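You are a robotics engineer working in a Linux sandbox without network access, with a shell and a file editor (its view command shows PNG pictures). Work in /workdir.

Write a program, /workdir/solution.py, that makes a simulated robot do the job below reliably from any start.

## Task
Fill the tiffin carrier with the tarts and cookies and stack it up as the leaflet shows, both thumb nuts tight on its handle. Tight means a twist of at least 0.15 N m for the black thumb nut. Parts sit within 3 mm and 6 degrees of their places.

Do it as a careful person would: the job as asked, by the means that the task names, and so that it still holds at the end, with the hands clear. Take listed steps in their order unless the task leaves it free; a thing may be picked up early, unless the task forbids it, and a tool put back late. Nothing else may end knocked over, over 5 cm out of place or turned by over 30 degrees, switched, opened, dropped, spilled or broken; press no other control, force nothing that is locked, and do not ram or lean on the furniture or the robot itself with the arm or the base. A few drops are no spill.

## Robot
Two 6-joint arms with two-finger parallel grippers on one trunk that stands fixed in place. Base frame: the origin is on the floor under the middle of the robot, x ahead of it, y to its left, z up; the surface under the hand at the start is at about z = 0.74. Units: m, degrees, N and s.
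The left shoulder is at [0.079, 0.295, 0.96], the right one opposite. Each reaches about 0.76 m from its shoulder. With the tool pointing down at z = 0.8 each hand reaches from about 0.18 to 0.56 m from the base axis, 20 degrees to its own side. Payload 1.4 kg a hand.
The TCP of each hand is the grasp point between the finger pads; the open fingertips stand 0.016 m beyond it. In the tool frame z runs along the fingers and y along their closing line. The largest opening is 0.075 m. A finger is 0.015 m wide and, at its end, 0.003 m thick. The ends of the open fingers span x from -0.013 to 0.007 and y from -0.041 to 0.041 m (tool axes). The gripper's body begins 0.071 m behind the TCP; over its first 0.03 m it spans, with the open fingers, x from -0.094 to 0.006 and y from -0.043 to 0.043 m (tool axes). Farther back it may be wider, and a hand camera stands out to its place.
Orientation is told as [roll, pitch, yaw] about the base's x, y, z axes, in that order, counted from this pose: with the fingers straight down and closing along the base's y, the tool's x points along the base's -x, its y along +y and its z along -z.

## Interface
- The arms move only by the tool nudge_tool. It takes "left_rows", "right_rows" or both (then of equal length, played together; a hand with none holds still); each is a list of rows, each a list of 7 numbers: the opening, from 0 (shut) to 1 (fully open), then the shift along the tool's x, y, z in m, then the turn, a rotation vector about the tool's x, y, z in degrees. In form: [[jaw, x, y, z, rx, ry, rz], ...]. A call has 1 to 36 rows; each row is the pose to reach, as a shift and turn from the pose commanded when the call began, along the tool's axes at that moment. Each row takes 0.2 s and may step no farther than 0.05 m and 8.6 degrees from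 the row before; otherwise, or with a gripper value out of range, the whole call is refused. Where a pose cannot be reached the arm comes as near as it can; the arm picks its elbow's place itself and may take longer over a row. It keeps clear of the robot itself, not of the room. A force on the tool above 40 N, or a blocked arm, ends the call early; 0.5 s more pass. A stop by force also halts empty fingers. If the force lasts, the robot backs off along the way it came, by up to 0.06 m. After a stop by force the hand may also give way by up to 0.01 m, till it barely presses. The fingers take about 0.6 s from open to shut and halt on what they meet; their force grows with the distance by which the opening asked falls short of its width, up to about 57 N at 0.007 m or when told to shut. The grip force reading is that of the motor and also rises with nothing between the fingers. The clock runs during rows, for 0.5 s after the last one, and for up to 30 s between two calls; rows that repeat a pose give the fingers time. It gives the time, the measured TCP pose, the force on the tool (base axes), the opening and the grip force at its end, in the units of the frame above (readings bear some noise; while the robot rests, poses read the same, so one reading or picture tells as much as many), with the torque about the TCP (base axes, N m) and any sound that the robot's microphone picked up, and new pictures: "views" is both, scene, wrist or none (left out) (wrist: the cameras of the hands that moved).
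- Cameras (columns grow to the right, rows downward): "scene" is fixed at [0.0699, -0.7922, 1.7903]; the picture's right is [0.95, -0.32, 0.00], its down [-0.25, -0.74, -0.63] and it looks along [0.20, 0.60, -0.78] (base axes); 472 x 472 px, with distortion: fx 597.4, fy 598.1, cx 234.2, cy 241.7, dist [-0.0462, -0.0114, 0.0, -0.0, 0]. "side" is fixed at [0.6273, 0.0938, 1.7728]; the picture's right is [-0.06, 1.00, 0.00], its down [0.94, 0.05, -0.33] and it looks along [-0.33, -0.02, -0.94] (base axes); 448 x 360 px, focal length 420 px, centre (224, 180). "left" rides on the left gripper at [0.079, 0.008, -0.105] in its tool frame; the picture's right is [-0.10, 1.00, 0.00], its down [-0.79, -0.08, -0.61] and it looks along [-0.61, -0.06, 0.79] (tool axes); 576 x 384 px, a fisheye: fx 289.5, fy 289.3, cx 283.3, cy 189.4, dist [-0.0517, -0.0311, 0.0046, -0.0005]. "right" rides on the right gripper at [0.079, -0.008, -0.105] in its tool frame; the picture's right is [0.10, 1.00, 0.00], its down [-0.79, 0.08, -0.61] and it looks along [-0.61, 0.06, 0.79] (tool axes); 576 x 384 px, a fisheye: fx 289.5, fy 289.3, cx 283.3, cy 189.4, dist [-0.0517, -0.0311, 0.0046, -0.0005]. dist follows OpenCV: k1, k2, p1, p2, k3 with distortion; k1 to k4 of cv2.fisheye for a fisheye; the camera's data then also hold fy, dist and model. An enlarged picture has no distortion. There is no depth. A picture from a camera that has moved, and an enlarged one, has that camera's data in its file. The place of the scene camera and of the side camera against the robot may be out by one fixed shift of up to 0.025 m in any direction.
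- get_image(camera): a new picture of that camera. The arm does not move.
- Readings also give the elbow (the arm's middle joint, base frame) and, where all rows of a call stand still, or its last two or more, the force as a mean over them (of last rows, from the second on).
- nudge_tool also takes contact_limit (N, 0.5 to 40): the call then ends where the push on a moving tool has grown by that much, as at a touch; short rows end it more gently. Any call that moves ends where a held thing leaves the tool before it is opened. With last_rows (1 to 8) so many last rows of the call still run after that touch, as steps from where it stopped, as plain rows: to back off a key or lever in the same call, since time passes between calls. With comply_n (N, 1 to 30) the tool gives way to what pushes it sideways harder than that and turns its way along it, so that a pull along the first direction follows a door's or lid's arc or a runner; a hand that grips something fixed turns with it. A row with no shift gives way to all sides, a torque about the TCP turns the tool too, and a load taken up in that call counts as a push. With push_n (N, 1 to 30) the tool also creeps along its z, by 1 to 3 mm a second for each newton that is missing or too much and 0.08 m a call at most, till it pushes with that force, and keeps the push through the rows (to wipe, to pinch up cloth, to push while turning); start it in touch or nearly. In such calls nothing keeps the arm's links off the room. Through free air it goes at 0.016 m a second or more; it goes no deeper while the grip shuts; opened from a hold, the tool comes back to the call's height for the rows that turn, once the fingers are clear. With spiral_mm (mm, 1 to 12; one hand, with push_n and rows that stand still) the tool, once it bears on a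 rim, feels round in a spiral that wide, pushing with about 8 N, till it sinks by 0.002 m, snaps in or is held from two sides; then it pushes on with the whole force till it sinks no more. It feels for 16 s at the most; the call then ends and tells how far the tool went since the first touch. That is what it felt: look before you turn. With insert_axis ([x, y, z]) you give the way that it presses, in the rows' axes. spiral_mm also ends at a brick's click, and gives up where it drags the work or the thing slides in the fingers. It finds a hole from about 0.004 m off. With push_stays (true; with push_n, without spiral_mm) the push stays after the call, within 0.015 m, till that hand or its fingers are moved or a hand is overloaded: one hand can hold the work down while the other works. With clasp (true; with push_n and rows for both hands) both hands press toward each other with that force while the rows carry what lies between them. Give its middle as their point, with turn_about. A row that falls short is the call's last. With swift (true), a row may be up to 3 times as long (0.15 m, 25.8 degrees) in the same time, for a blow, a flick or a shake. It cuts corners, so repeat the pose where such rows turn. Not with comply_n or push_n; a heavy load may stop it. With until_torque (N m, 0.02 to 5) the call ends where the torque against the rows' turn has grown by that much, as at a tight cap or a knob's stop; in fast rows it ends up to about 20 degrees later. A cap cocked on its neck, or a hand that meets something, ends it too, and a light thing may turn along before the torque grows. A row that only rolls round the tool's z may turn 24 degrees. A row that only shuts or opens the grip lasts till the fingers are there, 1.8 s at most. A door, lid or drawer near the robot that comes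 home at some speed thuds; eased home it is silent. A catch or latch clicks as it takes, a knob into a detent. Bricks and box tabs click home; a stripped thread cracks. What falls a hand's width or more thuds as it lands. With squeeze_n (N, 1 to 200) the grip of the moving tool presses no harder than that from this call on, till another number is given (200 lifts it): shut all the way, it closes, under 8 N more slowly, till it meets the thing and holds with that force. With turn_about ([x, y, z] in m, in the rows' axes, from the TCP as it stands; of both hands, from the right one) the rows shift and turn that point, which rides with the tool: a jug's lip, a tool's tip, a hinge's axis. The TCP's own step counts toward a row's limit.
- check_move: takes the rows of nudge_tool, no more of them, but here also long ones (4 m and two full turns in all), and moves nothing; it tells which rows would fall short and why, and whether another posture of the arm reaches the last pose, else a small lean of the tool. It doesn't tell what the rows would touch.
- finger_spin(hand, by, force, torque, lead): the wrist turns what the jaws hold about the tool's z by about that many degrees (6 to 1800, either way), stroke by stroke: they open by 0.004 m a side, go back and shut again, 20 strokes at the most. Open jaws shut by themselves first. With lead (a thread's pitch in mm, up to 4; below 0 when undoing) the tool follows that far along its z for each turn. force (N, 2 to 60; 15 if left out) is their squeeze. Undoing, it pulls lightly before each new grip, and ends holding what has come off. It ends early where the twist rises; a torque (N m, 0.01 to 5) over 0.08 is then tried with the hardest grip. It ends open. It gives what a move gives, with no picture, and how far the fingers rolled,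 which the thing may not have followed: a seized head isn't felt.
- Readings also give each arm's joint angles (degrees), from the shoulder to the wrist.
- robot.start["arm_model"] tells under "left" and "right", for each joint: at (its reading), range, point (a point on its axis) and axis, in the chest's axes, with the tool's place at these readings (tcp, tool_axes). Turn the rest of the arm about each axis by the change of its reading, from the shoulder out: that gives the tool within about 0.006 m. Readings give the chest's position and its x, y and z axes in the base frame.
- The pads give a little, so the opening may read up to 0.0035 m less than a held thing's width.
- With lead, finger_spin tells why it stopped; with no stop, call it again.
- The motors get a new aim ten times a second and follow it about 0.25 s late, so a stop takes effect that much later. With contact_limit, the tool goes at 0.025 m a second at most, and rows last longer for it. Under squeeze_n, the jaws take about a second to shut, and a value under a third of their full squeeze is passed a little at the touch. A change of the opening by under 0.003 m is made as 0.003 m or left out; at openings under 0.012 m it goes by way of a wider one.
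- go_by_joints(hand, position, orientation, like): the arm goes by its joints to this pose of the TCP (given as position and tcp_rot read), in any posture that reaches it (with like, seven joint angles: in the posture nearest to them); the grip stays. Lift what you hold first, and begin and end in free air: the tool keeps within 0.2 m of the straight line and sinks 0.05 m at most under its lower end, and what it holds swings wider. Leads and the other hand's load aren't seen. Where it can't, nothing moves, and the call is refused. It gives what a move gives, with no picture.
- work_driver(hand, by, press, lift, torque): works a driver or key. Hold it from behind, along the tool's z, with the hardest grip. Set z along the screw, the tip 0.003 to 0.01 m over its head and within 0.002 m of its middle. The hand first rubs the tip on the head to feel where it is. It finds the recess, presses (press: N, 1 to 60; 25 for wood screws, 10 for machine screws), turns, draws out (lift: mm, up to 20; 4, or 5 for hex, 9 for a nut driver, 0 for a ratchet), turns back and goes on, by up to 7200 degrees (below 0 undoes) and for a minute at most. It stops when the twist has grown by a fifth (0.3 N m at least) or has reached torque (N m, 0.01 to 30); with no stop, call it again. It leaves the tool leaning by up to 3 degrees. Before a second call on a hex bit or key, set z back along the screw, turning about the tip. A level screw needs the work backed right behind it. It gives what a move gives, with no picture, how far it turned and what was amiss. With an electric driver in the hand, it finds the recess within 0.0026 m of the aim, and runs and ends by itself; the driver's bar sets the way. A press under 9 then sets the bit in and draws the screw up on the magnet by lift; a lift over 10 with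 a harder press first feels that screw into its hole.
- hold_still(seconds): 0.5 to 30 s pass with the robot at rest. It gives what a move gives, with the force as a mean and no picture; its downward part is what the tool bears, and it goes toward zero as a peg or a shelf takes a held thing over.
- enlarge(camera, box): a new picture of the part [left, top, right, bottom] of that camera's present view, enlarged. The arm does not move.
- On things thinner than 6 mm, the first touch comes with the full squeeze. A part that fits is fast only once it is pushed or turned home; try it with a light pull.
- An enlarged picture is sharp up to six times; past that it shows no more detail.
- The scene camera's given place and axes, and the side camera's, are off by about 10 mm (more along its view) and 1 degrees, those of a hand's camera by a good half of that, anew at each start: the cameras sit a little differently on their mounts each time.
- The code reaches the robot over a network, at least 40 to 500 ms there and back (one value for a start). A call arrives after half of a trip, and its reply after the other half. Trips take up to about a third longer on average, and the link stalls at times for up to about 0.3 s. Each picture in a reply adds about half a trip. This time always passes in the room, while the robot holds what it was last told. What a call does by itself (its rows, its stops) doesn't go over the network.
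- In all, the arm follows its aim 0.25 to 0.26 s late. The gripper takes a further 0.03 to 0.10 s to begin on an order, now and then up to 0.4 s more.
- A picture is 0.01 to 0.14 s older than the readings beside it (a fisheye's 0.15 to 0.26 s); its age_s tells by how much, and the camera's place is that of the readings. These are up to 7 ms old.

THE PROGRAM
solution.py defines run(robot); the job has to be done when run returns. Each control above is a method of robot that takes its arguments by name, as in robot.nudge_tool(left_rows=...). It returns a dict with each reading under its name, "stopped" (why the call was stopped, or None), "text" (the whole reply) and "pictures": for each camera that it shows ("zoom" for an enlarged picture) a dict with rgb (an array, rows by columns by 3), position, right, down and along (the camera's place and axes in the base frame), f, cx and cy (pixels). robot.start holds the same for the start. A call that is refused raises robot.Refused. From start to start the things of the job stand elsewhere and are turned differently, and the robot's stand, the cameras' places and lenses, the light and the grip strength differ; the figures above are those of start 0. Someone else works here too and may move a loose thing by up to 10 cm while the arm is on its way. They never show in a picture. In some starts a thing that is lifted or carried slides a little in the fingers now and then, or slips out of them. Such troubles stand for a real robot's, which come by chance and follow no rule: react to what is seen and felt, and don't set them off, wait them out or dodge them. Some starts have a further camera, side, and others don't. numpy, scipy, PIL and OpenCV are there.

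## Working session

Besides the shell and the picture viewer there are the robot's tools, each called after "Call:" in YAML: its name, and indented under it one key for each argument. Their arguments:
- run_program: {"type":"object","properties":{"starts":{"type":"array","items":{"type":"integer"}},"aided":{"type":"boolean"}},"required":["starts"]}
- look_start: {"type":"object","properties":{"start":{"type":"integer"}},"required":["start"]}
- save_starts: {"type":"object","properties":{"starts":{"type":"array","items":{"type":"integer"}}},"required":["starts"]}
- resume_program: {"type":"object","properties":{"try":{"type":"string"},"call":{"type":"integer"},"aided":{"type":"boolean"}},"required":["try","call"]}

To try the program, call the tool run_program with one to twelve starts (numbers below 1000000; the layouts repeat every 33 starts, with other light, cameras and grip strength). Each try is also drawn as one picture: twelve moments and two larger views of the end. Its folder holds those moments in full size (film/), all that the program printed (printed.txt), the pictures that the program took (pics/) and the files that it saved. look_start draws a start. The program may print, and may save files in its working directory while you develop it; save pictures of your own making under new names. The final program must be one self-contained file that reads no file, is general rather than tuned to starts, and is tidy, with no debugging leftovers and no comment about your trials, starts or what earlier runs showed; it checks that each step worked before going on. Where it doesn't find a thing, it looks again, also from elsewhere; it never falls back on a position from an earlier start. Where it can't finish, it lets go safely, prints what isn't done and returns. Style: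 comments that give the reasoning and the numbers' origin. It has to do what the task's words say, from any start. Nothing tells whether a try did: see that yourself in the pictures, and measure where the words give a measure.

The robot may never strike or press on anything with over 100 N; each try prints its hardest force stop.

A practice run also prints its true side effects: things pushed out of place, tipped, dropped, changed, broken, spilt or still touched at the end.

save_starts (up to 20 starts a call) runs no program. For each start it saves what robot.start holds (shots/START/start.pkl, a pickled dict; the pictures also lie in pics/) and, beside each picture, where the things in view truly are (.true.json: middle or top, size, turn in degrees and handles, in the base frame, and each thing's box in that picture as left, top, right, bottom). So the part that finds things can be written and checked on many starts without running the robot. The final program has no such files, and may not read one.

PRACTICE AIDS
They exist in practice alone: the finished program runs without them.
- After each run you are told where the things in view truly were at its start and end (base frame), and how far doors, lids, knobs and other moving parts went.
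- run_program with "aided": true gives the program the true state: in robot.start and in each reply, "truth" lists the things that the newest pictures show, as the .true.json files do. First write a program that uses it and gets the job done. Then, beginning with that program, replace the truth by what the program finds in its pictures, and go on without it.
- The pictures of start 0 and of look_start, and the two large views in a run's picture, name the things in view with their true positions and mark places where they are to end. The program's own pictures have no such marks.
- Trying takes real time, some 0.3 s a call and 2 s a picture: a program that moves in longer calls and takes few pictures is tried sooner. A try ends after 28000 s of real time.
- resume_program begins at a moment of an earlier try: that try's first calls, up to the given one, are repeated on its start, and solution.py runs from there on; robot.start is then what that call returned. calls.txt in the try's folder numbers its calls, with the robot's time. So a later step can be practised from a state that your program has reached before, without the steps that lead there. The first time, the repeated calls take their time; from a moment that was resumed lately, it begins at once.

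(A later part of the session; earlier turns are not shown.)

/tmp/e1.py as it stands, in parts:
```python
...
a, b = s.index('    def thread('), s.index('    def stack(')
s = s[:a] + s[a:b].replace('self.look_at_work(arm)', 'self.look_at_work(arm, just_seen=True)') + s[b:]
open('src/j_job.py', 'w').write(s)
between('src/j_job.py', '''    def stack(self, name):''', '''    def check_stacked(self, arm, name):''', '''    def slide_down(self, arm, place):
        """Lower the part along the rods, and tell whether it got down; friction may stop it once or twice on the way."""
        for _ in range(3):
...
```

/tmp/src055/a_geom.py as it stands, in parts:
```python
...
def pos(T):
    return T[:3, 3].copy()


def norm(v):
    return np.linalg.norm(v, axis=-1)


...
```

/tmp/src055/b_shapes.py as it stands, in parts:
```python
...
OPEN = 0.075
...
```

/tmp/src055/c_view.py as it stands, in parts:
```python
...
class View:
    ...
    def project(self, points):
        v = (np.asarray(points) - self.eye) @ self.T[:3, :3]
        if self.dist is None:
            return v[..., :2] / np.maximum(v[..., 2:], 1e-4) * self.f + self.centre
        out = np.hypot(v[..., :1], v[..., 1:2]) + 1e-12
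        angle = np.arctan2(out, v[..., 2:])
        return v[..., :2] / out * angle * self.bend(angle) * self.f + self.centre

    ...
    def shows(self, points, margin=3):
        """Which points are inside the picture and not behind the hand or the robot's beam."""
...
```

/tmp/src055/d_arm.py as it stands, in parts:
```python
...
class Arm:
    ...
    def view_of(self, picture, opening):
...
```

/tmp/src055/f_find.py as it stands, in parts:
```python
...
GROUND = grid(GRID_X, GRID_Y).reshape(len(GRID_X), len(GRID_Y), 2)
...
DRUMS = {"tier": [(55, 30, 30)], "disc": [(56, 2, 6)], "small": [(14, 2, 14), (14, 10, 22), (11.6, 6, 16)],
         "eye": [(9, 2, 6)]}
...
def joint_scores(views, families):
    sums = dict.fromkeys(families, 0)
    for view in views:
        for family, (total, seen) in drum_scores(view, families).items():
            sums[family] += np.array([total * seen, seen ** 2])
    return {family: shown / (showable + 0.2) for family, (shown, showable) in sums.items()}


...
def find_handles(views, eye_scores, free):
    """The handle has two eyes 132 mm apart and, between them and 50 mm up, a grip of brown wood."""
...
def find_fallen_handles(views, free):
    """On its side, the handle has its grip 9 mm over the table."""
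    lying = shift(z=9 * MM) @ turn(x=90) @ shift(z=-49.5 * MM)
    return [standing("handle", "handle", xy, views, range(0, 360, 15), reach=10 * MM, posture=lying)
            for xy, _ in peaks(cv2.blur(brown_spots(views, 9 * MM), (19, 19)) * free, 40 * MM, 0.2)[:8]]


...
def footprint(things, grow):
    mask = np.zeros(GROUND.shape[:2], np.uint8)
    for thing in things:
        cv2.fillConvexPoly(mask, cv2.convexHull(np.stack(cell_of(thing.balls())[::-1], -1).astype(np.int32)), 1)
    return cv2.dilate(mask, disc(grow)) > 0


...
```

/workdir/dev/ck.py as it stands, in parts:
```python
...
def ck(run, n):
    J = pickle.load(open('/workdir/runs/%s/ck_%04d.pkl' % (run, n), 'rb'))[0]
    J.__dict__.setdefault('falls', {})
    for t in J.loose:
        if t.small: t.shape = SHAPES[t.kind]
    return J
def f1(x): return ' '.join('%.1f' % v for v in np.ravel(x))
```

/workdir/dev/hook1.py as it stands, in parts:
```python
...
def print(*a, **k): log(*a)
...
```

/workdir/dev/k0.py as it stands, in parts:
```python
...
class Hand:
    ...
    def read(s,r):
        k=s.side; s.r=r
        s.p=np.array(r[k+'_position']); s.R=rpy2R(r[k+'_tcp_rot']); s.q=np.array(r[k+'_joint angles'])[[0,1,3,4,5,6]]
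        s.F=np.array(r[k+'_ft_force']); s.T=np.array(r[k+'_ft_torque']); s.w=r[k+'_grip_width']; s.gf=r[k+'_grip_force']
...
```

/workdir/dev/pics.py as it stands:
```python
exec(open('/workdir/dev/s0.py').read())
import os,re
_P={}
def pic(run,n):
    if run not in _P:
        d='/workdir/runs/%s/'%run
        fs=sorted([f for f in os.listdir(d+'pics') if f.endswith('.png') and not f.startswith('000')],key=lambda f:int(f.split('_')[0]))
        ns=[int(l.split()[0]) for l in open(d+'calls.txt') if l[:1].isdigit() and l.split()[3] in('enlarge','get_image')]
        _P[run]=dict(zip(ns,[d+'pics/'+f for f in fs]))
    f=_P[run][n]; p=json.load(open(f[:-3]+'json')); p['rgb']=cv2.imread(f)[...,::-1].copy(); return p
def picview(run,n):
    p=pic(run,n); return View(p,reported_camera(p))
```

View /tmp/a.png

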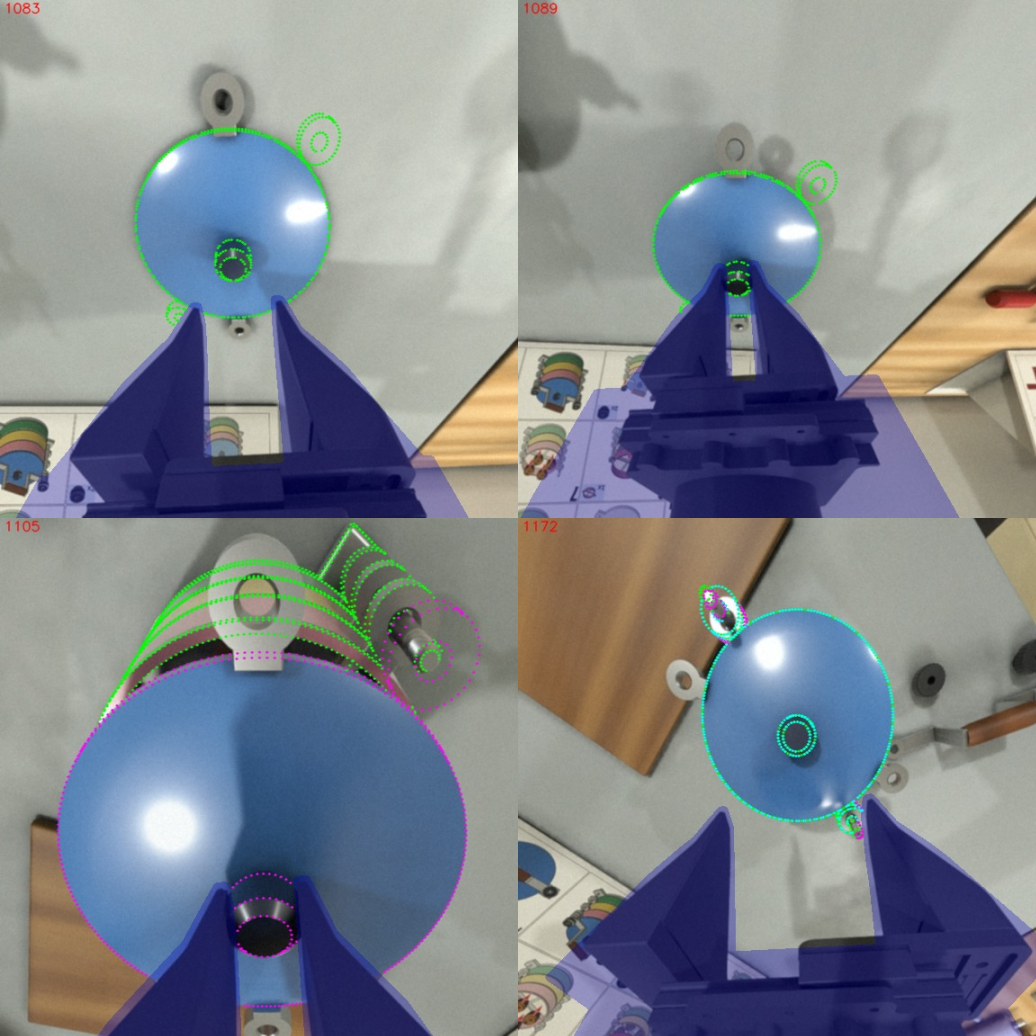

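```bash
cd /workdir && sed -n 150,498p src/f_find.py
```

```text
    for name, xy in coloured_parts([view], scores, 0.42).items():
        rows.append((*xy, TABLE + (4 if name == "lid" else 30) * MM, 1 + list(TINTS).index(name)))
        scores["small"][norm(GROUND - xy) < 85 * MM] = 0
    rows += [(*xy, TABLE + 11 * MM, 0) for xy, _ in peaks(scores["small"], 24 * MM, 0.6)]
    rows = np.array(rows).reshape(-1, 4)
    return np.c_[view.project(rows[:, :3]), rows[:, 2:]]


def align_views(arms, views):
    """Find the arms' errors as those with which all views put the landmarks in the same places."""
    for arm in arms:
        find_table_tint(arm, views)
    marks = [landmarks(view) for view in views]
    owner = np.concatenate([np.full(len(m), k) for k, m in enumerate(marks)])
    kind = np.concatenate(marks)[:, 3]
    pairs = (owner[:, None] != owner) & (kind[:, None] == kind)
    side = np.array([arms.index(views[k].arm) for k in owner])

    def places():
        points, motions = [], []
        for view, m in zip(views, marks):
            P, way, motion = view.on_level(m[:, :2], m[:, 2:3]), view.rays(m[:, :2]), camera_motion(view).T
            d = motion[:, :3] + np.cross(np.radians(motion[:, 3:]), (P - view.eye)[:, None])
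            d = d[..., :2] - d[..., 2:] * (way[:, :2] / way[:, 2:])[:, None]  # back along the ray to its level
            points.append(P[:, :2])
            motions.append(np.kron(np.eye(2)[arms.index(view.arm)], d.transpose(0, 2, 1)))
        return np.concatenate(points), np.concatenate(motions)

    def anneal(P, J, base, errors, allowed, widths):
        """Near landmarks are taken for the same one, ever more strictly, and drawn together."""
        for width in widths:
            now = P + J @ (errors - base)
            near = np.exp(-0.5 * (norm(now[:, None] - now) / width) ** 2) * allowed
            i, j = np.nonzero(near > 0.02)
            weight = np.sqrt(near[i, j] / (near.sum(1)[i] + 1))[:, None] / (0.5 * width + MM)
            A, b = ((J[i] - J[j]) * weight[..., None]).reshape(-1, 18), ((now[j] - now[i]) * weight).ravel()
            errors = errors + np.linalg.solve(A.T @ A + np.eye(18), A.T @ b - errors)
        return near.sum() - errors @ errors / 2, errors

    errors, (P, J) = np.zeros(18), places()
    for k in range(2):
        starts = [errors + np.kron(np.eye(2)[k], [0, 0, 0, a, b, 0, 0, 0, 0]) for a in span(1.5, 0.75) for b in span(1.5, 1.5)]
        own = pairs & (side[:, None] == k) & (side == k)
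        errors[9 * k:9 * k + 9] = max((anneal(P, J, 0, e, own, np.geomspace(18, 5, 10) * MM) for e in starts),
                                      key=lambda found: found[0])[1][9 * k:9 * k + 9]
    for widths in (np.geomspace(14, 5, 10), np.full(5, 4.0)):
        set_errors(arms, views, errors)
        errors = anneal(*places(), errors, errors, pairs, widths * MM)[1]
    set_errors(arms, views, errors)


def adjust(arms, views, things):
    """Refine the arms' errors and the things' places together, on all the edges in all the views."""
    rest = 18 + 6 * len(things)
    outlines = [(n, k, outline) for n, thing in enumerate(things) for view, outline in thing.outlines(good_views(thing, views))
                for k in [views.index(view)]]
    # Tall parts stand level on the table. A pastry may be on the board or lean on it. Each view has a little play of its own.
    loose = [[50 * MM, 50 * MM, *((5 * MM, 5, 5) if t.kind == "pastry" else (0.1 * MM, 0.05, 0.05)), 20] for t in things]
    spread = np.r_[np.ones(18), np.ravel(loose), np.tile([0.7 * MM] * 3 + [0.15] * 3, len(views))]
    x = np.zeros(len(spread))
    x[:18] = np.concatenate([arm.errors / ERROR_SPREAD for arm in arms])
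    first = [thing.T for thing in things]
    for reach in (4, 4, 3, 3, 2.5, 2, 2, 1.5):
        H, g = np.diag(1 / spread ** 2), -x / spread ** 2
        motions = [camera_motion(view) for view in views]
        for n, k, outline in outlines:
            thing, view = things[n], views[k]
            A, b, _ = edge_equations(view, thing.T, outline, pos(thing.T), reach * MM)
            lever = np.cross(np.eye(3), pos(thing.T) - view.eye).T * math.radians(1)
            own = -np.c_[A[:, :3], A[:, 3:] + A[:, :3] @ lever]  # the camera's move is the thing's, reversed
            A = np.c_[own @ motions[k], A, own]
            columns = np.r_[9 * arms.index(view.arm) + np.arange(9), 18 + 6 * n + np.arange(6), rest + 6 * k + np.arange(6)]
            H[np.ix_(columns, columns)] += A.T @ A / 4
            g[columns] += A.T @ b / 4
        x += np.linalg.solve(H, g)
        set_errors(arms, views, x[:18])
        for view, d in zip(views, x[rest:].reshape(-1, 6)):
            view.T = nudged(view.T, d)
        for thing, T, d in zip(things, first, x[18:rest].reshape(-1, 6)):
            thing.T = nudged(T, d)


def good_views(thing, views, most=14):
    corners = thing.corners()
    shown = [(sees_well(v, corners).mean() / norm(v.eye - thing.middle), v) for v in views if sees_well(v, corners).mean() > 0.4]
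    return [v for _, v in sorted(shown, key=lambda s: -s[0])[:most]]


def standing(name, kind, xy, views, yaws=range(0, 180, 15), shape=None, reach=4 * MM, posture=np.eye(4)):
    """The part that stands on the table near xy, turned the way that suits its edges best, and its score."""
    steps = grid(span(reach, 2 * MM), span(reach, 2 * MM), [0], [0], [0], span(7.5, 2.5))
    best = Thing(name, kind, flat([*xy, TABLE]), shape), 0.0
    for yaw in yaws:
        thing = Thing(name, kind, flat([*xy, TABLE], yaw) @ posture, shape)
        for d, score in search(thing.T, thing.outlines(good_views(thing, views, 4)), pos(thing.T), steps, 1.2 * MM, keep=1):
            if score > best[1]:
                best = thing.at(nudged(thing.T, d)), score
    return best


def share(views, height, test):
    """For each cell, the share of the views in which its tint at this height passes the test."""
    points = ground(height)
    seen = np.array([sees_well(v, points) for v in views])
    return (np.array([test(tint_at(v, points)) for v in views]) & seen).sum(0) / np.maximum(seen.sum(0), 1).astype(np.float32)


def disc(radius):
    return cv2.getStructuringElement(cv2.MORPH_ELLIPSE, (2 * round(radius / CELL) + 1,) * 2)


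def is_grey(tint):
    """The bare table, in light or shade, and steel."""
    return (norm(tint[..., :2]) < 0.09) & (tint[..., 2] > -0.55)


def is_wood(tint):
    return (tint[..., 0] > 0.12) & (tint[..., 1] < -0.6 * tint[..., 0]) & (tint[..., 1] > -2 * tint[..., 0])


def brown_spots(views, height):
    """For each cell, how much it is like a small patch of brown at this height; wide stretches of wood drop out."""
    brown = share(views, height, lambda tint: tint[..., 0] > 0.1)
    return cv2.blur(cv2.morphologyEx(brown, cv2.MORPH_TOPHAT, disc(20 * MM)), (5, 5))


def find_handles(views, eye_scores, free):
    """The handle has two eyes 132 mm apart and, between them and 50 mm up, a grip of brown wood."""
    eye_scores = cv2.dilate(eye_scores, disc(CELL))
    yaws = np.arange(0, 180, 3)
    slides = np.round(np.c_[np.cos(np.radians(yaws)), np.sin(np.radians(yaws))] * ROD_X / CELL).astype(int)
    best, yaw_at = np.zeros((2, *free.shape))
    for yaw, d in zip(yaws, slides):
        both = np.roll(eye_scores, d, (0, 1)) * np.roll(eye_scores, -d, (0, 1))
        best, yaw_at = np.maximum(best, both), np.where(both > best, yaw, yaw_at)
    return [standing("handle", "handle", xy, views, [yaw_at[cell_of(xy)]])
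            for xy, _ in peaks(np.sqrt(best) * brown_spots(views, 50 * MM) * free, 20 * MM, 0.1)[:12]]


def find_fallen_handles(views, free):
    """On its side, the handle has its grip 9 mm over the table."""
    lying = shift(z=9 * MM) @ turn(x=90) @ shift(z=-49.5 * MM)
    return [standing("handle", "handle", xy, views, range(0, 360, 15), reach=10 * MM, posture=lying)
            for xy, _ in peaks(cv2.blur(brown_spots(views, 9 * MM), (19, 19)) * free, 40 * MM, 0.2)[:8]]


def top_tint(views, xy):
    return tint_of(views, np.r_[ring(xy, 9 * MM, 14 * MM), ring(xy, 4 * MM, 14 * MM, 8)])


def footprint(things, grow):
    mask = np.zeros(GROUND.shape[:2], np.uint8)
    for thing in things:
        cv2.fillConvexPoly(mask, cv2.convexHull(np.stack(cell_of(thing.balls())[::-1], -1).astype(np.int32)), 1)
    return cv2.dilate(mask, disc(grow)) > 0


def find_things(views, wanted, known=(), fall=None):
    """The parts that these aligned views show on the table: the wanted large ones, and all small ones.

    fall is the place over which the handle slipped out of a hand, if it did.
    """
    scores = joint_scores(views, DRUMS)
    for family in scores:
        scores[family][footprint(known, 3 * MM)] = 0
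    things = [standing(name, "lid" if name == "lid" else "tier", xy, views)[0]
              for name, xy in coloured_parts(views, scores, 0.3).items() if name in wanted]
    # The true base and handle score about 0.48, their best look-alikes about 0.3.
    if "base" in wanted:
        steel = cv2.blur(share(views, BASE_HEIGHT, is_grey), (30, 30)) > 0.8
        places = peaks(scores["disc"] * steel * ~footprint(things, 0), 50 * MM, 0.2)[:6]
        things += best_of([standing("base", "base", xy, views) for xy, _ in places], 0.36)
    if "handle" in wanted:
        free = ~footprint([*things, *known], 0)
        handles = find_handles(views, scores["eye"], free)
        if fall is not None and not best_of(handles, 0.42):
            handles += find_fallen_handles(views, free & (norm(GROUND - fall) < 0.15))
        things += best_of(handles, 0.36)
    # A small part stands by itself on the table or the board, unlike a print on a carton or a label.
    floor = share(views, 0, lambda tint: is_grey(tint) | is_wood(tint))
    solid = np.concatenate([t.balls() for t in (*things, *known)] + [np.zeros((1, 4))])
    reached = np.min([norm(GROUND - view.arm.kin.waist[:2]) for view in views], 0) < 0.76
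    for xy, score in peaks(scores["small"] * reached, 22 * MM, 0.48):
        tint = top_tint(views, xy)
        around = ring(xy, 26 * MM, 0)
        around = around[around[:, 0] >= min(BEAM_FACE + 0.02, xy[0])]  # the table ends about under the beam
        alone = floor[cell_of(around)].mean() > 0.5 and (norm(solid[:, :2] - xy) - solid[:, 3]).min() > 8 * MM
        if tint is not None and alone and not is_grey(tint):
            misfit, name = min((norm((tint - TINTS[n]) * [1, 1, 0.25]), n) for n in (*PASTRIES, "nut"))
            things.append(Thing(name, "nut" if name == "nut" else "pastry", flat([*xy, TABLE + (0 if name == "nut" else 3 * MM)])))
            things[-1].doubt = misfit + max(0.65 - score, 0)
    return things


def find_again(carrier, top, views):
    """The carrier, stacked up to top, at its last place or as far from it as a person would move it."""
    near = norm(GROUND - pos(carrier.T)[:2]) < 0.15
    score = joint_scores(views, {"carrier": [(56, 2, round(top / MM))]})["carrier"] * near
    places = [pos(carrier.T)[:2]] + [xy for xy, _ in peaks(score, 30 * MM, 0.2)[:3]]
    return best_of([standing("base", "base", xy, views, shape=carrier.shape) for xy in places], 0.3)


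def best_of(scored, least):
    return [thing for thing, score in sorted(scored, key=lambda s: -s[1])[:1] if score > least]


def columns(mask, height, ball):
    """Balls over the top and the sides of a prism with this footprint."""
    step = round(1.5 * ball / CELL)
    inner = cv2.erode(mask.astype(np.uint8), disc(ball))
    side = GROUND[(inner > cv2.erode(inner, disc(CELL)))][::2]
    rows = [np.c_[xy, np.full((len(xy), 2), [TABLE + z, ball])]
            for xy, z in [(GROUND[::step, ::step][inner[::step, ::step] > 0], height - ball)]
            + [(side, z) for z in np.arange(height - ball, 0, -1.5 * ball)]]
    return np.concatenate(rows)


def find_clutter(views, things):
    """Balls that fill the board and whatever else stands about, and the cells where the table is bare."""
    own = footprint(things, 12 * MM)
    wood = cv2.morphologyEx((share(views, BOARD_HEIGHT, is_wood) > 0.5).astype(np.uint8), cv2.MORPH_OPEN, disc(25 * MM))
    pieces, labels = cv2.connectedComponents(wood)
    board = np.zeros_like(wood)
    for label in range(1, pieces):
        cells = np.argwhere(labels == label)
        if norm(GROUND[tuple(cells.T)].mean(0) - np.mean([pos(t.T)[:2] for t in things if t.kind == "pastry"], 0)) < 0.2:
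            cv2.fillConvexPoly(board, cv2.boxPoints(cv2.minAreaRect(cells[:, ::-1].astype(np.float32))).round().astype(np.int32), 1)
    open_table = ~footprint(things, 30 * MM) & (GROUND[..., 0] > 0.27)  # nearer, the views may show the robot's dark stand

    def dark(tint):
        mask = (tint[..., 2] < -0.55) & (tint[..., 0] < 0.03) & open_table
        return cv2.morphologyEx(mask.astype(np.uint8), cv2.MORPH_CLOSE, disc(45 * MM)) > 0

    # The only tall thing among the parts is the dark printer. Its edges, where they are found, bound it better than its colour.
    tall = cv2.morphologyEx(((share(views, 40 * MM, dark) > 0.7) & ~own).astype(np.uint8), cv2.MORPH_OPEN, disc(25 * MM)) > 0
    dim = share(views, 60 * MM, lambda tint: (tint[..., 2] < -0.3) & (tint[..., 0] < 0.05)) * (GROUND[..., 0] > 0.27)
    places = [xy for xy, _ in peaks(cv2.blur(dim, (55, 55)), 0.07, 0.2)[:4]]
    printer = best_of([standing("printer", "printer", xy, views, [0], reach=40 * MM) for xy in places], 0.42)
    if printer:
        tall = tall & ~footprint(printer, 40 * MM) | footprint(printer, 2 * MM)
    else:
        tall = (cv2.dilate(tall.astype(np.uint8), disc(40 * MM)) > 0) & ~own
    # Between the parts' own places there is surely table, and neither its edge nor the leaflet.
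    between = np.zeros_like(wood)
    cv2.fillConvexPoly(between, cv2.convexHull(np.argwhere(own)[:, ::-1].astype(np.int32)), 1)
    bare = (between > 0) & (board == 0) & (cv2.dilate(tall.astype(np.uint8), disc(20 * MM)) == 0)
    return np.r_[columns(board, BOARD_HEIGHT, 4 * MM), columns(tall, 72 * MM, 6 * MM)], board > 0, bare


def resting(thing, floor):
    """The thing, let down or raised till it touches this floor."""
    balls = thing.balls()
    return thing.at(raised(thing.T, floor - (balls[:, 2] - balls[:, 3]).min()))


# Bands round a small part (their radii and heights, and the surface's normal there, outward and upward)
# and each kind's hue on them: its underside, its wall, the rim of its top and the middle of its top.
BANDS = (np.arange(2, 10.1, 2), 0, 0, -1), (13.9, np.arange(2, 12.1, 2), 1, -0.14), (11, 19, 0.4, 1), (1.5, 20.3, 0, 1)
HUES = {"pineapple": ((0.15, -0.9), (0.15, -0.9), (0.24, -0.64), (0.55, -0.81)), "chocolate": ((0.27, -0.11),) * 4,
        "cashew": ((0.85, -0.03), (0.85, -0.03), (0.36, -0.49), (0.36, -0.49)), "nut": ((0.0, 0.0),) * 4}
OUTWARD = np.array([turn(z=yaw)[:3, 0] for yaw in np.arange(32) * 360 / 32])


def band_points(thing, view, radii, heights, outward, upward):
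    """A band's points (along it by across it), and which of them face the camera."""
    points = (np.reshape(radii, (-1, 1)) * OUTWARD[:, None] + np.reshape(heights, (-1, 1)) * UP) * MM
    points = apply(thing.T, points * thing.shape.high / SHAPES["pastry"].high)
    normals = unit(outward * OUTWARD + upward * UP) @ thing.T[:3, :3].T
    return points, view.shows(points) & (dot(normals[:, None], unit(view.eye - points)) > 0.3)


def icing_misfit(thing, view):
    """A chocolate tart is one brown all over, but for a thin white ring of 9.5 mm radius on its top."""
    def on_white_line(points):
        steps = 1.5 * MM * OUTWARD[::4] @ view.T[:3, :3].T
        around = tint_at(view, points[..., None, :] + steps)[..., 2]
        return tint_at(view, points)[..., 2] - np.maximum(around[..., :4], around[..., 4:]).min(-1) > 0.3

    points, facing = band_points(thing, view, np.arange(7, 12, 0.5), 19.8, 0.2, 1)
    missing = (facing.all(1) & ~on_white_line(points).any(1)).sum() / max(facing.all(1).sum(), 12)
    bare = np.concatenate([points[facing] for points, facing in (band_points(thing, view, *band) for band in BANDS[:2])])
    return min(missing + (on_white_line(bare).sum() / 10 if len(bare) else 0), 1)


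def likeness(thing, view):
    """How unlike its best name the thing's colours are (0 is a match, 0.5 another colour), and that name."""
    misfits = {name: [] for name in HUES if (name == "nut") == (thing.kind == "nut")}
    for k, band in enumerate(BANDS):
        points, facing = band_points(thing, view, *band)
        if facing.mean() > 0.1:
            hues = tint_at(view, points[facing])[:, :2]
            hue = np.median(hues, 0)
            mottle = 2 * norm(hues - hue).mean() if k == 0 else 0  # unlike any top, an underside is plain
            for name in misfits:
                misfits[name].append(norm(hue - HUES[name][k]) / (norm(HUES[name][k]) + 0.3) + mottle)
    misfit, name = min((np.mean(found or 1.0), name) for name, found in misfits.items())
    return misfit + (0.4 * icing_misfit(thing, view) if name == "chocolate" else 0), name


# How a small part may lie: its tilts, each with the number of ways round to try, and how far off them it may be.
POSTURES = {"pastry": (((0, 1), (26, 8), (82, 16), (155, 6), (180, 1)), 8), "nut": (((0, 1), (90, 16), (180, 1)), 1.5)}


def examine(thing, view, others=()):
    """How a small part near thing's place lies: upright, leaning, on its side or upside down.

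    Gives the part as seen, a score (0.6 for a true part, under 0.3 for anything else) and its lead over any other way up.
    """
    tries, middle = [], thing.middle
    steps = steps_around(view, middle, 15 * MM, 5 * MM, 1.25 * MM)
    postures, play = POSTURES[thing.kind]
    for tilt, ways in postures:
        for yaw in np.arange(ways) * 360 / ways:
            guess = thing.at(flat(middle, yaw) @ turn(y=tilt) @ shift(*-thing.shape.middle))
            for d, score in search(guess.T, guess.outlines([view], others), middle, steps, 0.7 * MM, keep=1):
                guess = guess.at(nudged(guess.T, d))
                tries.append((score + (tilt in (0, 180)) - 0.3 * likeness(guess, view)[0], guess))
    fits = []
    for _, guess in sorted(tries, key=lambda t: -t[0])[:9]:
        guess.T, support = fit(guess, [view], [4 * MM] * 3 + [play, play, 8], others)
        misfit, guess.name = likeness(guess, view)
        sunk = resting(guess, TABLE - 4 * MM).T[2, 3] - guess.T[2, 3]  # deeper than the arm's errors explain
        fits.append((support - 0.6 * misfit - 0.03 * max(sunk / MM, 0), guess))
    score, best = max(fits, key=lambda f: f[0], default=(0.0, thing))
    return best, score, score - max([s for s, other in fits if other.T[:3, 2] @ best.T[:3, 2] < 0.8], default=0.0)


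def examine_large(thing, view, others=()):
    """The same for a large part, which may have fallen with one side onto something.

    But for its eyes a tier looks the same after a quarter turn; the lead is that over this turn.
    """
    coarse = steps_around(view, thing.middle, 14 * MM, 15 * MM, 2 * MM, 10, 5)
    fine = grid(*[span(2 * MM, 2 * MM)] * 2, span(3 * MM, 3 * MM), span(4, 2), span(4, 2), span(2.5, 2.5))

    def fitted(guess):
        for _ in range(2):
            guess.T, support = fit(guess, [view], [6 * MM] * 3 + [4] * 3, others, fine, MM)
        return support, guess

    tries = []
    for tilt, ways in ((0, 1), (7, 6), (14, 10), (22, 12)):
        for axis in (turn(z=yaw)[:3, 0] for yaw in np.arange(ways) * 360 / ways):
            guess = resting(thing.at(nudged(thing.T, np.r_[0, 0, 0, axis * tilt])), TABLE)
            for d, score in search(guess.T, guess.outlines([view], others), guess.middle, coarse, 1.5 * MM, keep=1):
                tries.append((score + (tilt == 0), guess.at(moved(guess.T, guess.middle, d))))
    score, best = max((fitted(guess) for _, guess in sorted(tries, key=lambda t: -t[0])[:5]), key=lambda f: f[0], default=(0.0, thing))
    rival = fitted(best.at(best.T @ turn(z=90))) if thing.kind == "tier" else (0.0, best)
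    return (best if score > rival[0] else rival[1]), max(score, rival[0]), 3 * abs(score - rival[0])
```

```bash
cd /workdir && cat dev/ck.py; awk '/===== stack \[.handle/{c++} c>=1' runs/055_start166/log.txt | cut -c1-250 | head -40; ls runs/055_start166/pics | tail -5
```

```text
exec(open('/workdir/dev/pics.py').read())
import types
_mod = types.ModuleType('sol'); sys.modules['sol'] = _mod
for _k, _c in list(globals().items()):
    if isinstance(_c, type): setattr(_mod, _k, _c)
def ck(run, n):
    J = pickle.load(open('/workdir/runs/%s/ck_%04d.pkl' % (run, n), 'rb'))[0]
    J.__dict__.setdefault('falls', {})
    for t in J.loose:
        if t.small: t.shape = SHAPES[t.kind]
    return J
def f1(x): return ' '.join('%.1f' % v for v in np.ravel(x))
===== stack ['handle'] 889
 889 pick handle at 312.0 93.9 740.0 lean 0 right cost 2.2 yaw 79 tilt 37 -> 415.3 101.4 848.9 lean 1 yaw 84 tilt 36
   895 fit handle 0.67 d 1.9 6.6 4.7 1.0 0.1 -0.3
   898 fit handle 0.65 d -0.1 -1.6 0.7 0.5 -0.0 -0.2
   902 grip 0.0 -> 16.3 F 57.0
  [903 nudge_tool] stopped in row 8 (right hand): the held thing left the tool; the commanded pose is now the measured one
Setback with the handle: the handle slipped in the fingers.
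===== recover [] 903
   904 grip 0.0 -> 0.0 F 43.6
   905 grip 9.0 -> 10.1 F 0.0
 stock 416.0 102.0 82.5 nut 172.0 112.0 740.0 0.08; chocolate 256.0 124.0 740.0 0.16; cashew 558.0 556.0 740.0 0.77; chocolate 488.0 648.0 740.0 0.29
   951 fit base 0.44 d -0.6 -2.9 3.2 -0.3 -0.4 1.4
   951 fit base 0.66 d 0.0 0.0 0.0 0.0 -0.0 0.0
   951 fit handle 0.27 d 0.2 0.0 -4.7 -0.2 -0.7 0.1  FAILED
Setback with the handle: the handle does not sit in its place.
===== recover [] 951
 stock 414.0 102.0 77.5 nut 172.0 114.0 740.0 0.04; nut 254.0 124.0 740.0 0.18; cashew 560.0 556.0 740.0 0.75
   995 fit base 0.32 d 0.5 -3.0 3.3 -0.5 0.1 1.6  FAILED
   995 fit base 0.29 d 0.8 -0.9 0.4 0.0 -0.0 0.6  FAILED
   995 fit handle 0.15 d 0.3 -0.4 4.4 -0.8 -0.2 0.1  FAILED
Setback with the handle: the handle does not sit in its place.
===== recover [] 995
 stock 416.0 102.0 85.0 nut 170.0 112.0 740.0 0.11; chocolate 254.0 124.0 740.0 0.16; chocolate 700.0 -502.0 740.0 0.33
   1032 fit base 0.44 d -0.6 -2.3 3.4 -0.2 -0.3 -1.1
   1032 fit base 0.66 d 0.1 0.0 -0.0 0.0 -0.0 -0.0
   1032 fit handle 0.26 d 0.2 0.0 -4.7 -0.1 -0.4 0.1  FAILED
Setback with the handle: the handle does not sit in its place.
===== recover [] 1032
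 stock 416.0 102.0 80.0 nut 172.0 112.0 740.0 0.07; chocolate 254.0 124.0 740.0 0.23; cashew 558.0 556.0 740.0 0.78
   1077 fit base 0.32 d -1.1 -2.7 3.2 -0.1 -0.1 -1.1  FAILED
   1077 fit base 0.25 d -0.5 -1.0 0.3 -0.0 -0.0 0.0  FAILED
   1077 fit handle 0.12 d 0.2 0.2 -2.1 -0.3 -0.2 -0.4  FAILED
Setback with the handle: the handle does not sit in its place.
===== recover [] 1077
 stock 414.0 102.0 80.0 nut 172.0 114.0 740.0 0.05; nut 256.0 124.0 740.0 0.23; cashew 560.0 556.0 740.0 0.77; nut 640.0 68.0 740.0 0.65
   1122 fit base 0.31 d 0.9 -2.8 3.1 -0.5 0.1 -1.2  FAILED
   1122 fit base 0.40 d 1.1 -1.9 2.7 0.1 -0.1 -0.6
   1122 fit handle 0.12 d -0.4 -0.3 10.3 -0.6 0.3 0.2  FAILED
Setback with the handle: the handle does not sit in its place.
===== recover [] 1122
993_right.png
997_right.json
997_right.png
999_right.json
999_right.png
```

View /workdir/runs/055_start166/film.png

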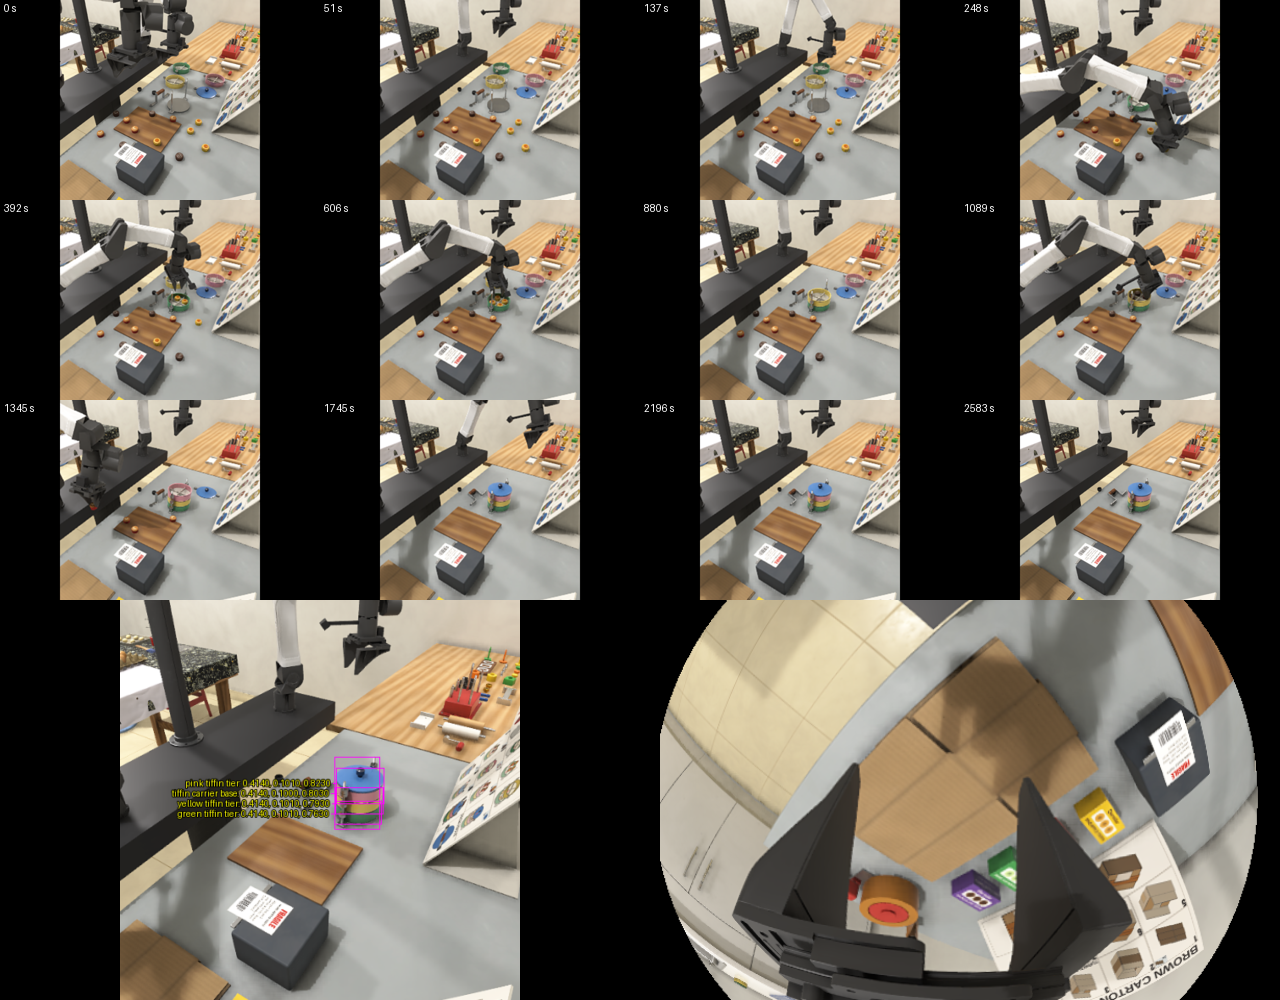

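```bash
cd /workdir && cat dev/pics.py | head -30; sed -n 905,952p runs/055_start166/calls.txt | cut -c1-60 | grep -n get_image | tr '\n' ';' | cut -c1-900; ls dev/*.py | tr '\n' ' '
```

```text
exec(open('/workdir/dev/s0.py').read())
import os,re
_P={}
def pic(run,n):
    if run not in _P:
        d='/workdir/runs/%s/'%run
        fs=sorted([f for f in os.listdir(d+'pics') if f.endswith('.png') and not f.startswith('000')],key=lambda f:int(f.split('_')[0]))
        ns=[int(l.split()[0]) for l in open(d+'calls.txt') if l[:1].isdigit() and l.split()[3] in('enlarge','get_image')]
        _P[run]=dict(zip(ns,[d+'pics/'+f for f in fs]))
    f=_P[run][n]; p=json.load(open(f[:-3]+'json')); p['rgb']=cv2.imread(f)[...,::-1].copy(); return p
def picview(run,n):
    p=pic(run,n); return View(p,reported_camera(p))
6:910 1714.7 s get_image;10:914 1721.4 s get_image;12:916 1725.3 s get_image;14:918 1729.4 s get_image;16:920 1734.6 s get_image;18:922 1739.7 s get_image;20:924 1744.6 s get_image;22:926 1749.3 s get_image;27:931 1760.9 s get_image;31:935 1767.4 s get_image;33:937 1771.3 s get_image;35:939 1775.4 s get_image;37:941 1780.5 s get_image;39:943 1785.6 s get_image;41:945 1790.6 s get_image;43:947 1795.3 s get_image;
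dev/bumps.py dev/c0.py dev/ck.py dev/e1.py dev/e2.py dev/ed.py dev/ex.py dev/f0.py dev/g0.py dev/hook0.py dev/hook0_old.py dev/hook1.py dev/k0.py dev/off.py dev/pics.py dev/plan.py dev/plot.py dev/r0.py dev/s0.py dev/sh.py dev/sv.py dev/t1.py dev/t2.py dev/top.py dev/v.py dev/v0.py dev/x1.py dev/x10.py dev/x11.py dev/x12.py dev/x13.py dev/x14.py dev/x15.py dev/x16.py dev/x17.py dev/x18.py dev/x19.py dev/x2.py dev/x20.py dev/x21.py dev/x22.py dev/x23.py dev/x24.py dev/x25.py dev/x26.py dev/x27.py dev/x28.py dev/x3.py dev/x30.py dev/x4.py dev/x5.py dev/x6.py dev/x6a.py dev/x7.py dev/x8.py dev/x9.py 
```

```bash
cd /workdir && cat dev/s0.py; cat > /tmp/h1.py <<'EOF'
exec(open('/workdir/dev/ck.py').read())
run='055_start166'
J=ck(run,951)
ns=[910,914,916,918,920,922,924,926,931,935,937,939,941,943,945,947]
views=[J.arms[k>=8].view_of(pic(run,n),OPEN) for k,n in enumerate(ns)]
ims=[]
c=np.array([.29,.10,.75])
for v in views:
    if v.shows(c[None])[0]:
        u=v.project(c).astype(int); im=cv2.copyMakeBorder(v.rgb,90,90,90,90,0)[u[1]:u[1]+180,u[0]:u[0]+180]
        ims.append(cv2.resize(im,(360,360),interpolation=cv2.INTER_CUBIC))
ims=ims[:9]
while len(ims)%3: ims.append(ims[0]*0)
cv2.imwrite('/tmp/a.png',np.vstack([np.hstack(ims[i:i+3]) for i in range(0,len(ims),3)])[...,::-1])
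print(J.falls)
scores = joint_scores(views, DRUMS)
free=~footprint([J.carrier],0)
for t,s in find_handles(views,scores['eye'],free): print('up',f1(pos(t.T)*1000),round(s,2))
for t,s in find_fallen_handles(views, free & (norm(GROUND - J.falls['handle']) < 0.15)): print('side',f1(t.middle*1000),round(s,2))
EOF
OMP_NUM_THREADS=1 python /tmp/h1.py
```

```text
import pickle, sys, numpy as np, cv2, json, time
exec(open('/workdir/dev/src_all.py').read()) if False else None
import glob
src = ''.join(open(f).read() for f in sorted(glob.glob('/workdir/src/*.py')))
exec(compile(src, 'src', 'exec'))
exec(compile(open('/workdir/dev/hook0.py').read(), 'hook0', 'exec'))
STARTS = [0,2,3,4,5,7,11,12,14,17,22,26]
def truth(i):
    T={}
    for c in ['scene','side','left','right']:
        try:
            for t in json.load(open('/workdir/shots/%d/pics/000_%s.true.json'%(i%33,c)))['things']: T[(t['name'],tuple(t['centre']))]=t
        except FileNotFoundError: pass
    return list(T.values())
def sheet(ims,nc,fn='/tmp/a.png',sc=1):
    if sc!=1: ims=[cv2.resize(i,None,fx=sc,fy=sc,interpolation=cv2.INTER_AREA if sc<1 else cv2.INTER_CUBIC) for i in ims]
    h=max(i.shape[0] for i in ims); w=max(i.shape[1] for i in ims); nr=-(-len(ims)//nc)
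    W=np.zeros((nr*h,nc*w,3),np.uint8)
    for k,i in enumerate(ims): W[k//nc*h:k//nc*h+i.shape[0],k%nc*w:k%nc*w+i.shape[1]]=i if i.ndim==3 else i[...,None]
    cv2.imwrite(fn,W[...,::-1])
class Fake:
    def __init__(s, start): s.start = start
def survey_of(i, run='024'):
    return pickle.load(open('/workdir/runs/%s_start%d/survey.pkl' % (run, i), 'rb'))
def loaded(i, run='024'):
    st, S = survey_of(i, run)
    arms=[Arm(Fake(st), s) for s in ('left','right')]
    for a in arms: a.find_mount([p for q,_,p in S if q==a.side])
    return arms, [arms[s=='right'].view_of(p,OPEN) for s,_,p in S]
def mosaic(views, h=0.0):
    P=ground(h); st=np.array([np.where(sees_well(v,P)[...,None], v.sample(v.rgb, v.project(P)).astype(np.float32), np.nan) for v in views])
    import warnings
    with warnings.catch_warnings():
        warnings.simplefilter('ignore'); return np.ascontiguousarray(np.nan_to_num(np.nanmedian(st,0)).astype(np.uint8))
def aligned(i, run='024'):
    arms,views=loaded(i, run)
    set_errors(arms,views,np.concatenate([e/ERROR_SPREAD for e,m in pickle.load(open('/tmp/cal%d.pkl'%i,'rb'))]))
    for a in arms: find_table_tint(a,views)
    return arms,views
def close_of(i, run='025'):
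    D=pickle.load(open('/workdir/runs/%s_start%d/close.pkl'%(run,i),'rb')); arms={s:Arm(Fake(D['start']),s) for s in('left','right')}
    for a,(e,m,t) in zip(arms.values(),D['cal']): a.set_errors(e); a.mount=m; a.table_tint=t
    return D,arms
NAMES = {'baked pineapple tart': 'pineapple', 'chocolate tart': 'chocolate', 'cashew cookie': 'cashew'}
def mock(i, cls=None):
    R = (cls or Room)(Fake(pickle.load(open('/workdir/shots/%d/start.pkl' % (i % 33), 'rb'))))
    for t in truth(i):
        if 'base' in t['name']: R.carrier = Thing('base', 'base', flat([*t['centre'][:2], TABLE], t['yaw']))
        elif 'tier' in t['name']: R.loose.append(Thing(t['name'].split()[0], 'tier', flat([*t['centre'][:2], TABLE], t['yaw'])))
        elif t['name'] in NAMES: R.loose.append(Thing(NAMES[t['name']], 'pastry', flat([*t['centre'][:2], t['centre'][2] - .0107]))); R.loose[-1].tilt = t['tilt']
    return R
def stacked_shape(n):
    parts = [('tier', .008), ('tier', .038), ('tier', .068), ('lid', .0975), ('handle', .1055)][:n]
    return Shape(*SHAPES['base'].solids, *[Placed(x, shift(z=z)) for k, z in parts for x in SHAPES[k].solids])
import types
_mod = types.ModuleType('sol'); sys.modules['sol'] = _mod
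for _k, _c in list(globals().items()):
    if isinstance(_c, type): setattr(_mod, _k, _c)
def ck(run, n): return pickle.load(open('/workdir/runs/%s/ck_%04d.pkl' % (run, n), 'rb'))[0]
def yt(T): return 'yaw %.0f tilt %.0f' % (heading(np.cross(T[:3, 1], UP)), math.degrees(math.atan2(T[:3, 2] @ unit(np.cross(T[:3, 1], UP)), -T[2, 2])))
{'handle': array([0.31, 0.1 ])}
up 532.0 -522.0 740.0 0.22
up 448.0 632.0 740.0 0.24
up 482.0 -540.0 740.0 0.31
up 800.0 280.0 740.0 0.23
up 496.0 -528.0 740.0 0.24
up 432.0 636.0 740.0 0.13
up 756.0 -468.0 740.0 0.2
up 534.0 -504.0 740.0 0.22
up 516.0 664.0 740.0 0.14
up 466.0 -428.0 740.0 0.24
up 590.0 646.0 740.0 0.21
up 780.0 378.0 740.0 0.2
side 272.5 101.1 749.0 0.35
side 281.0 88.9 749.0 0.22
```

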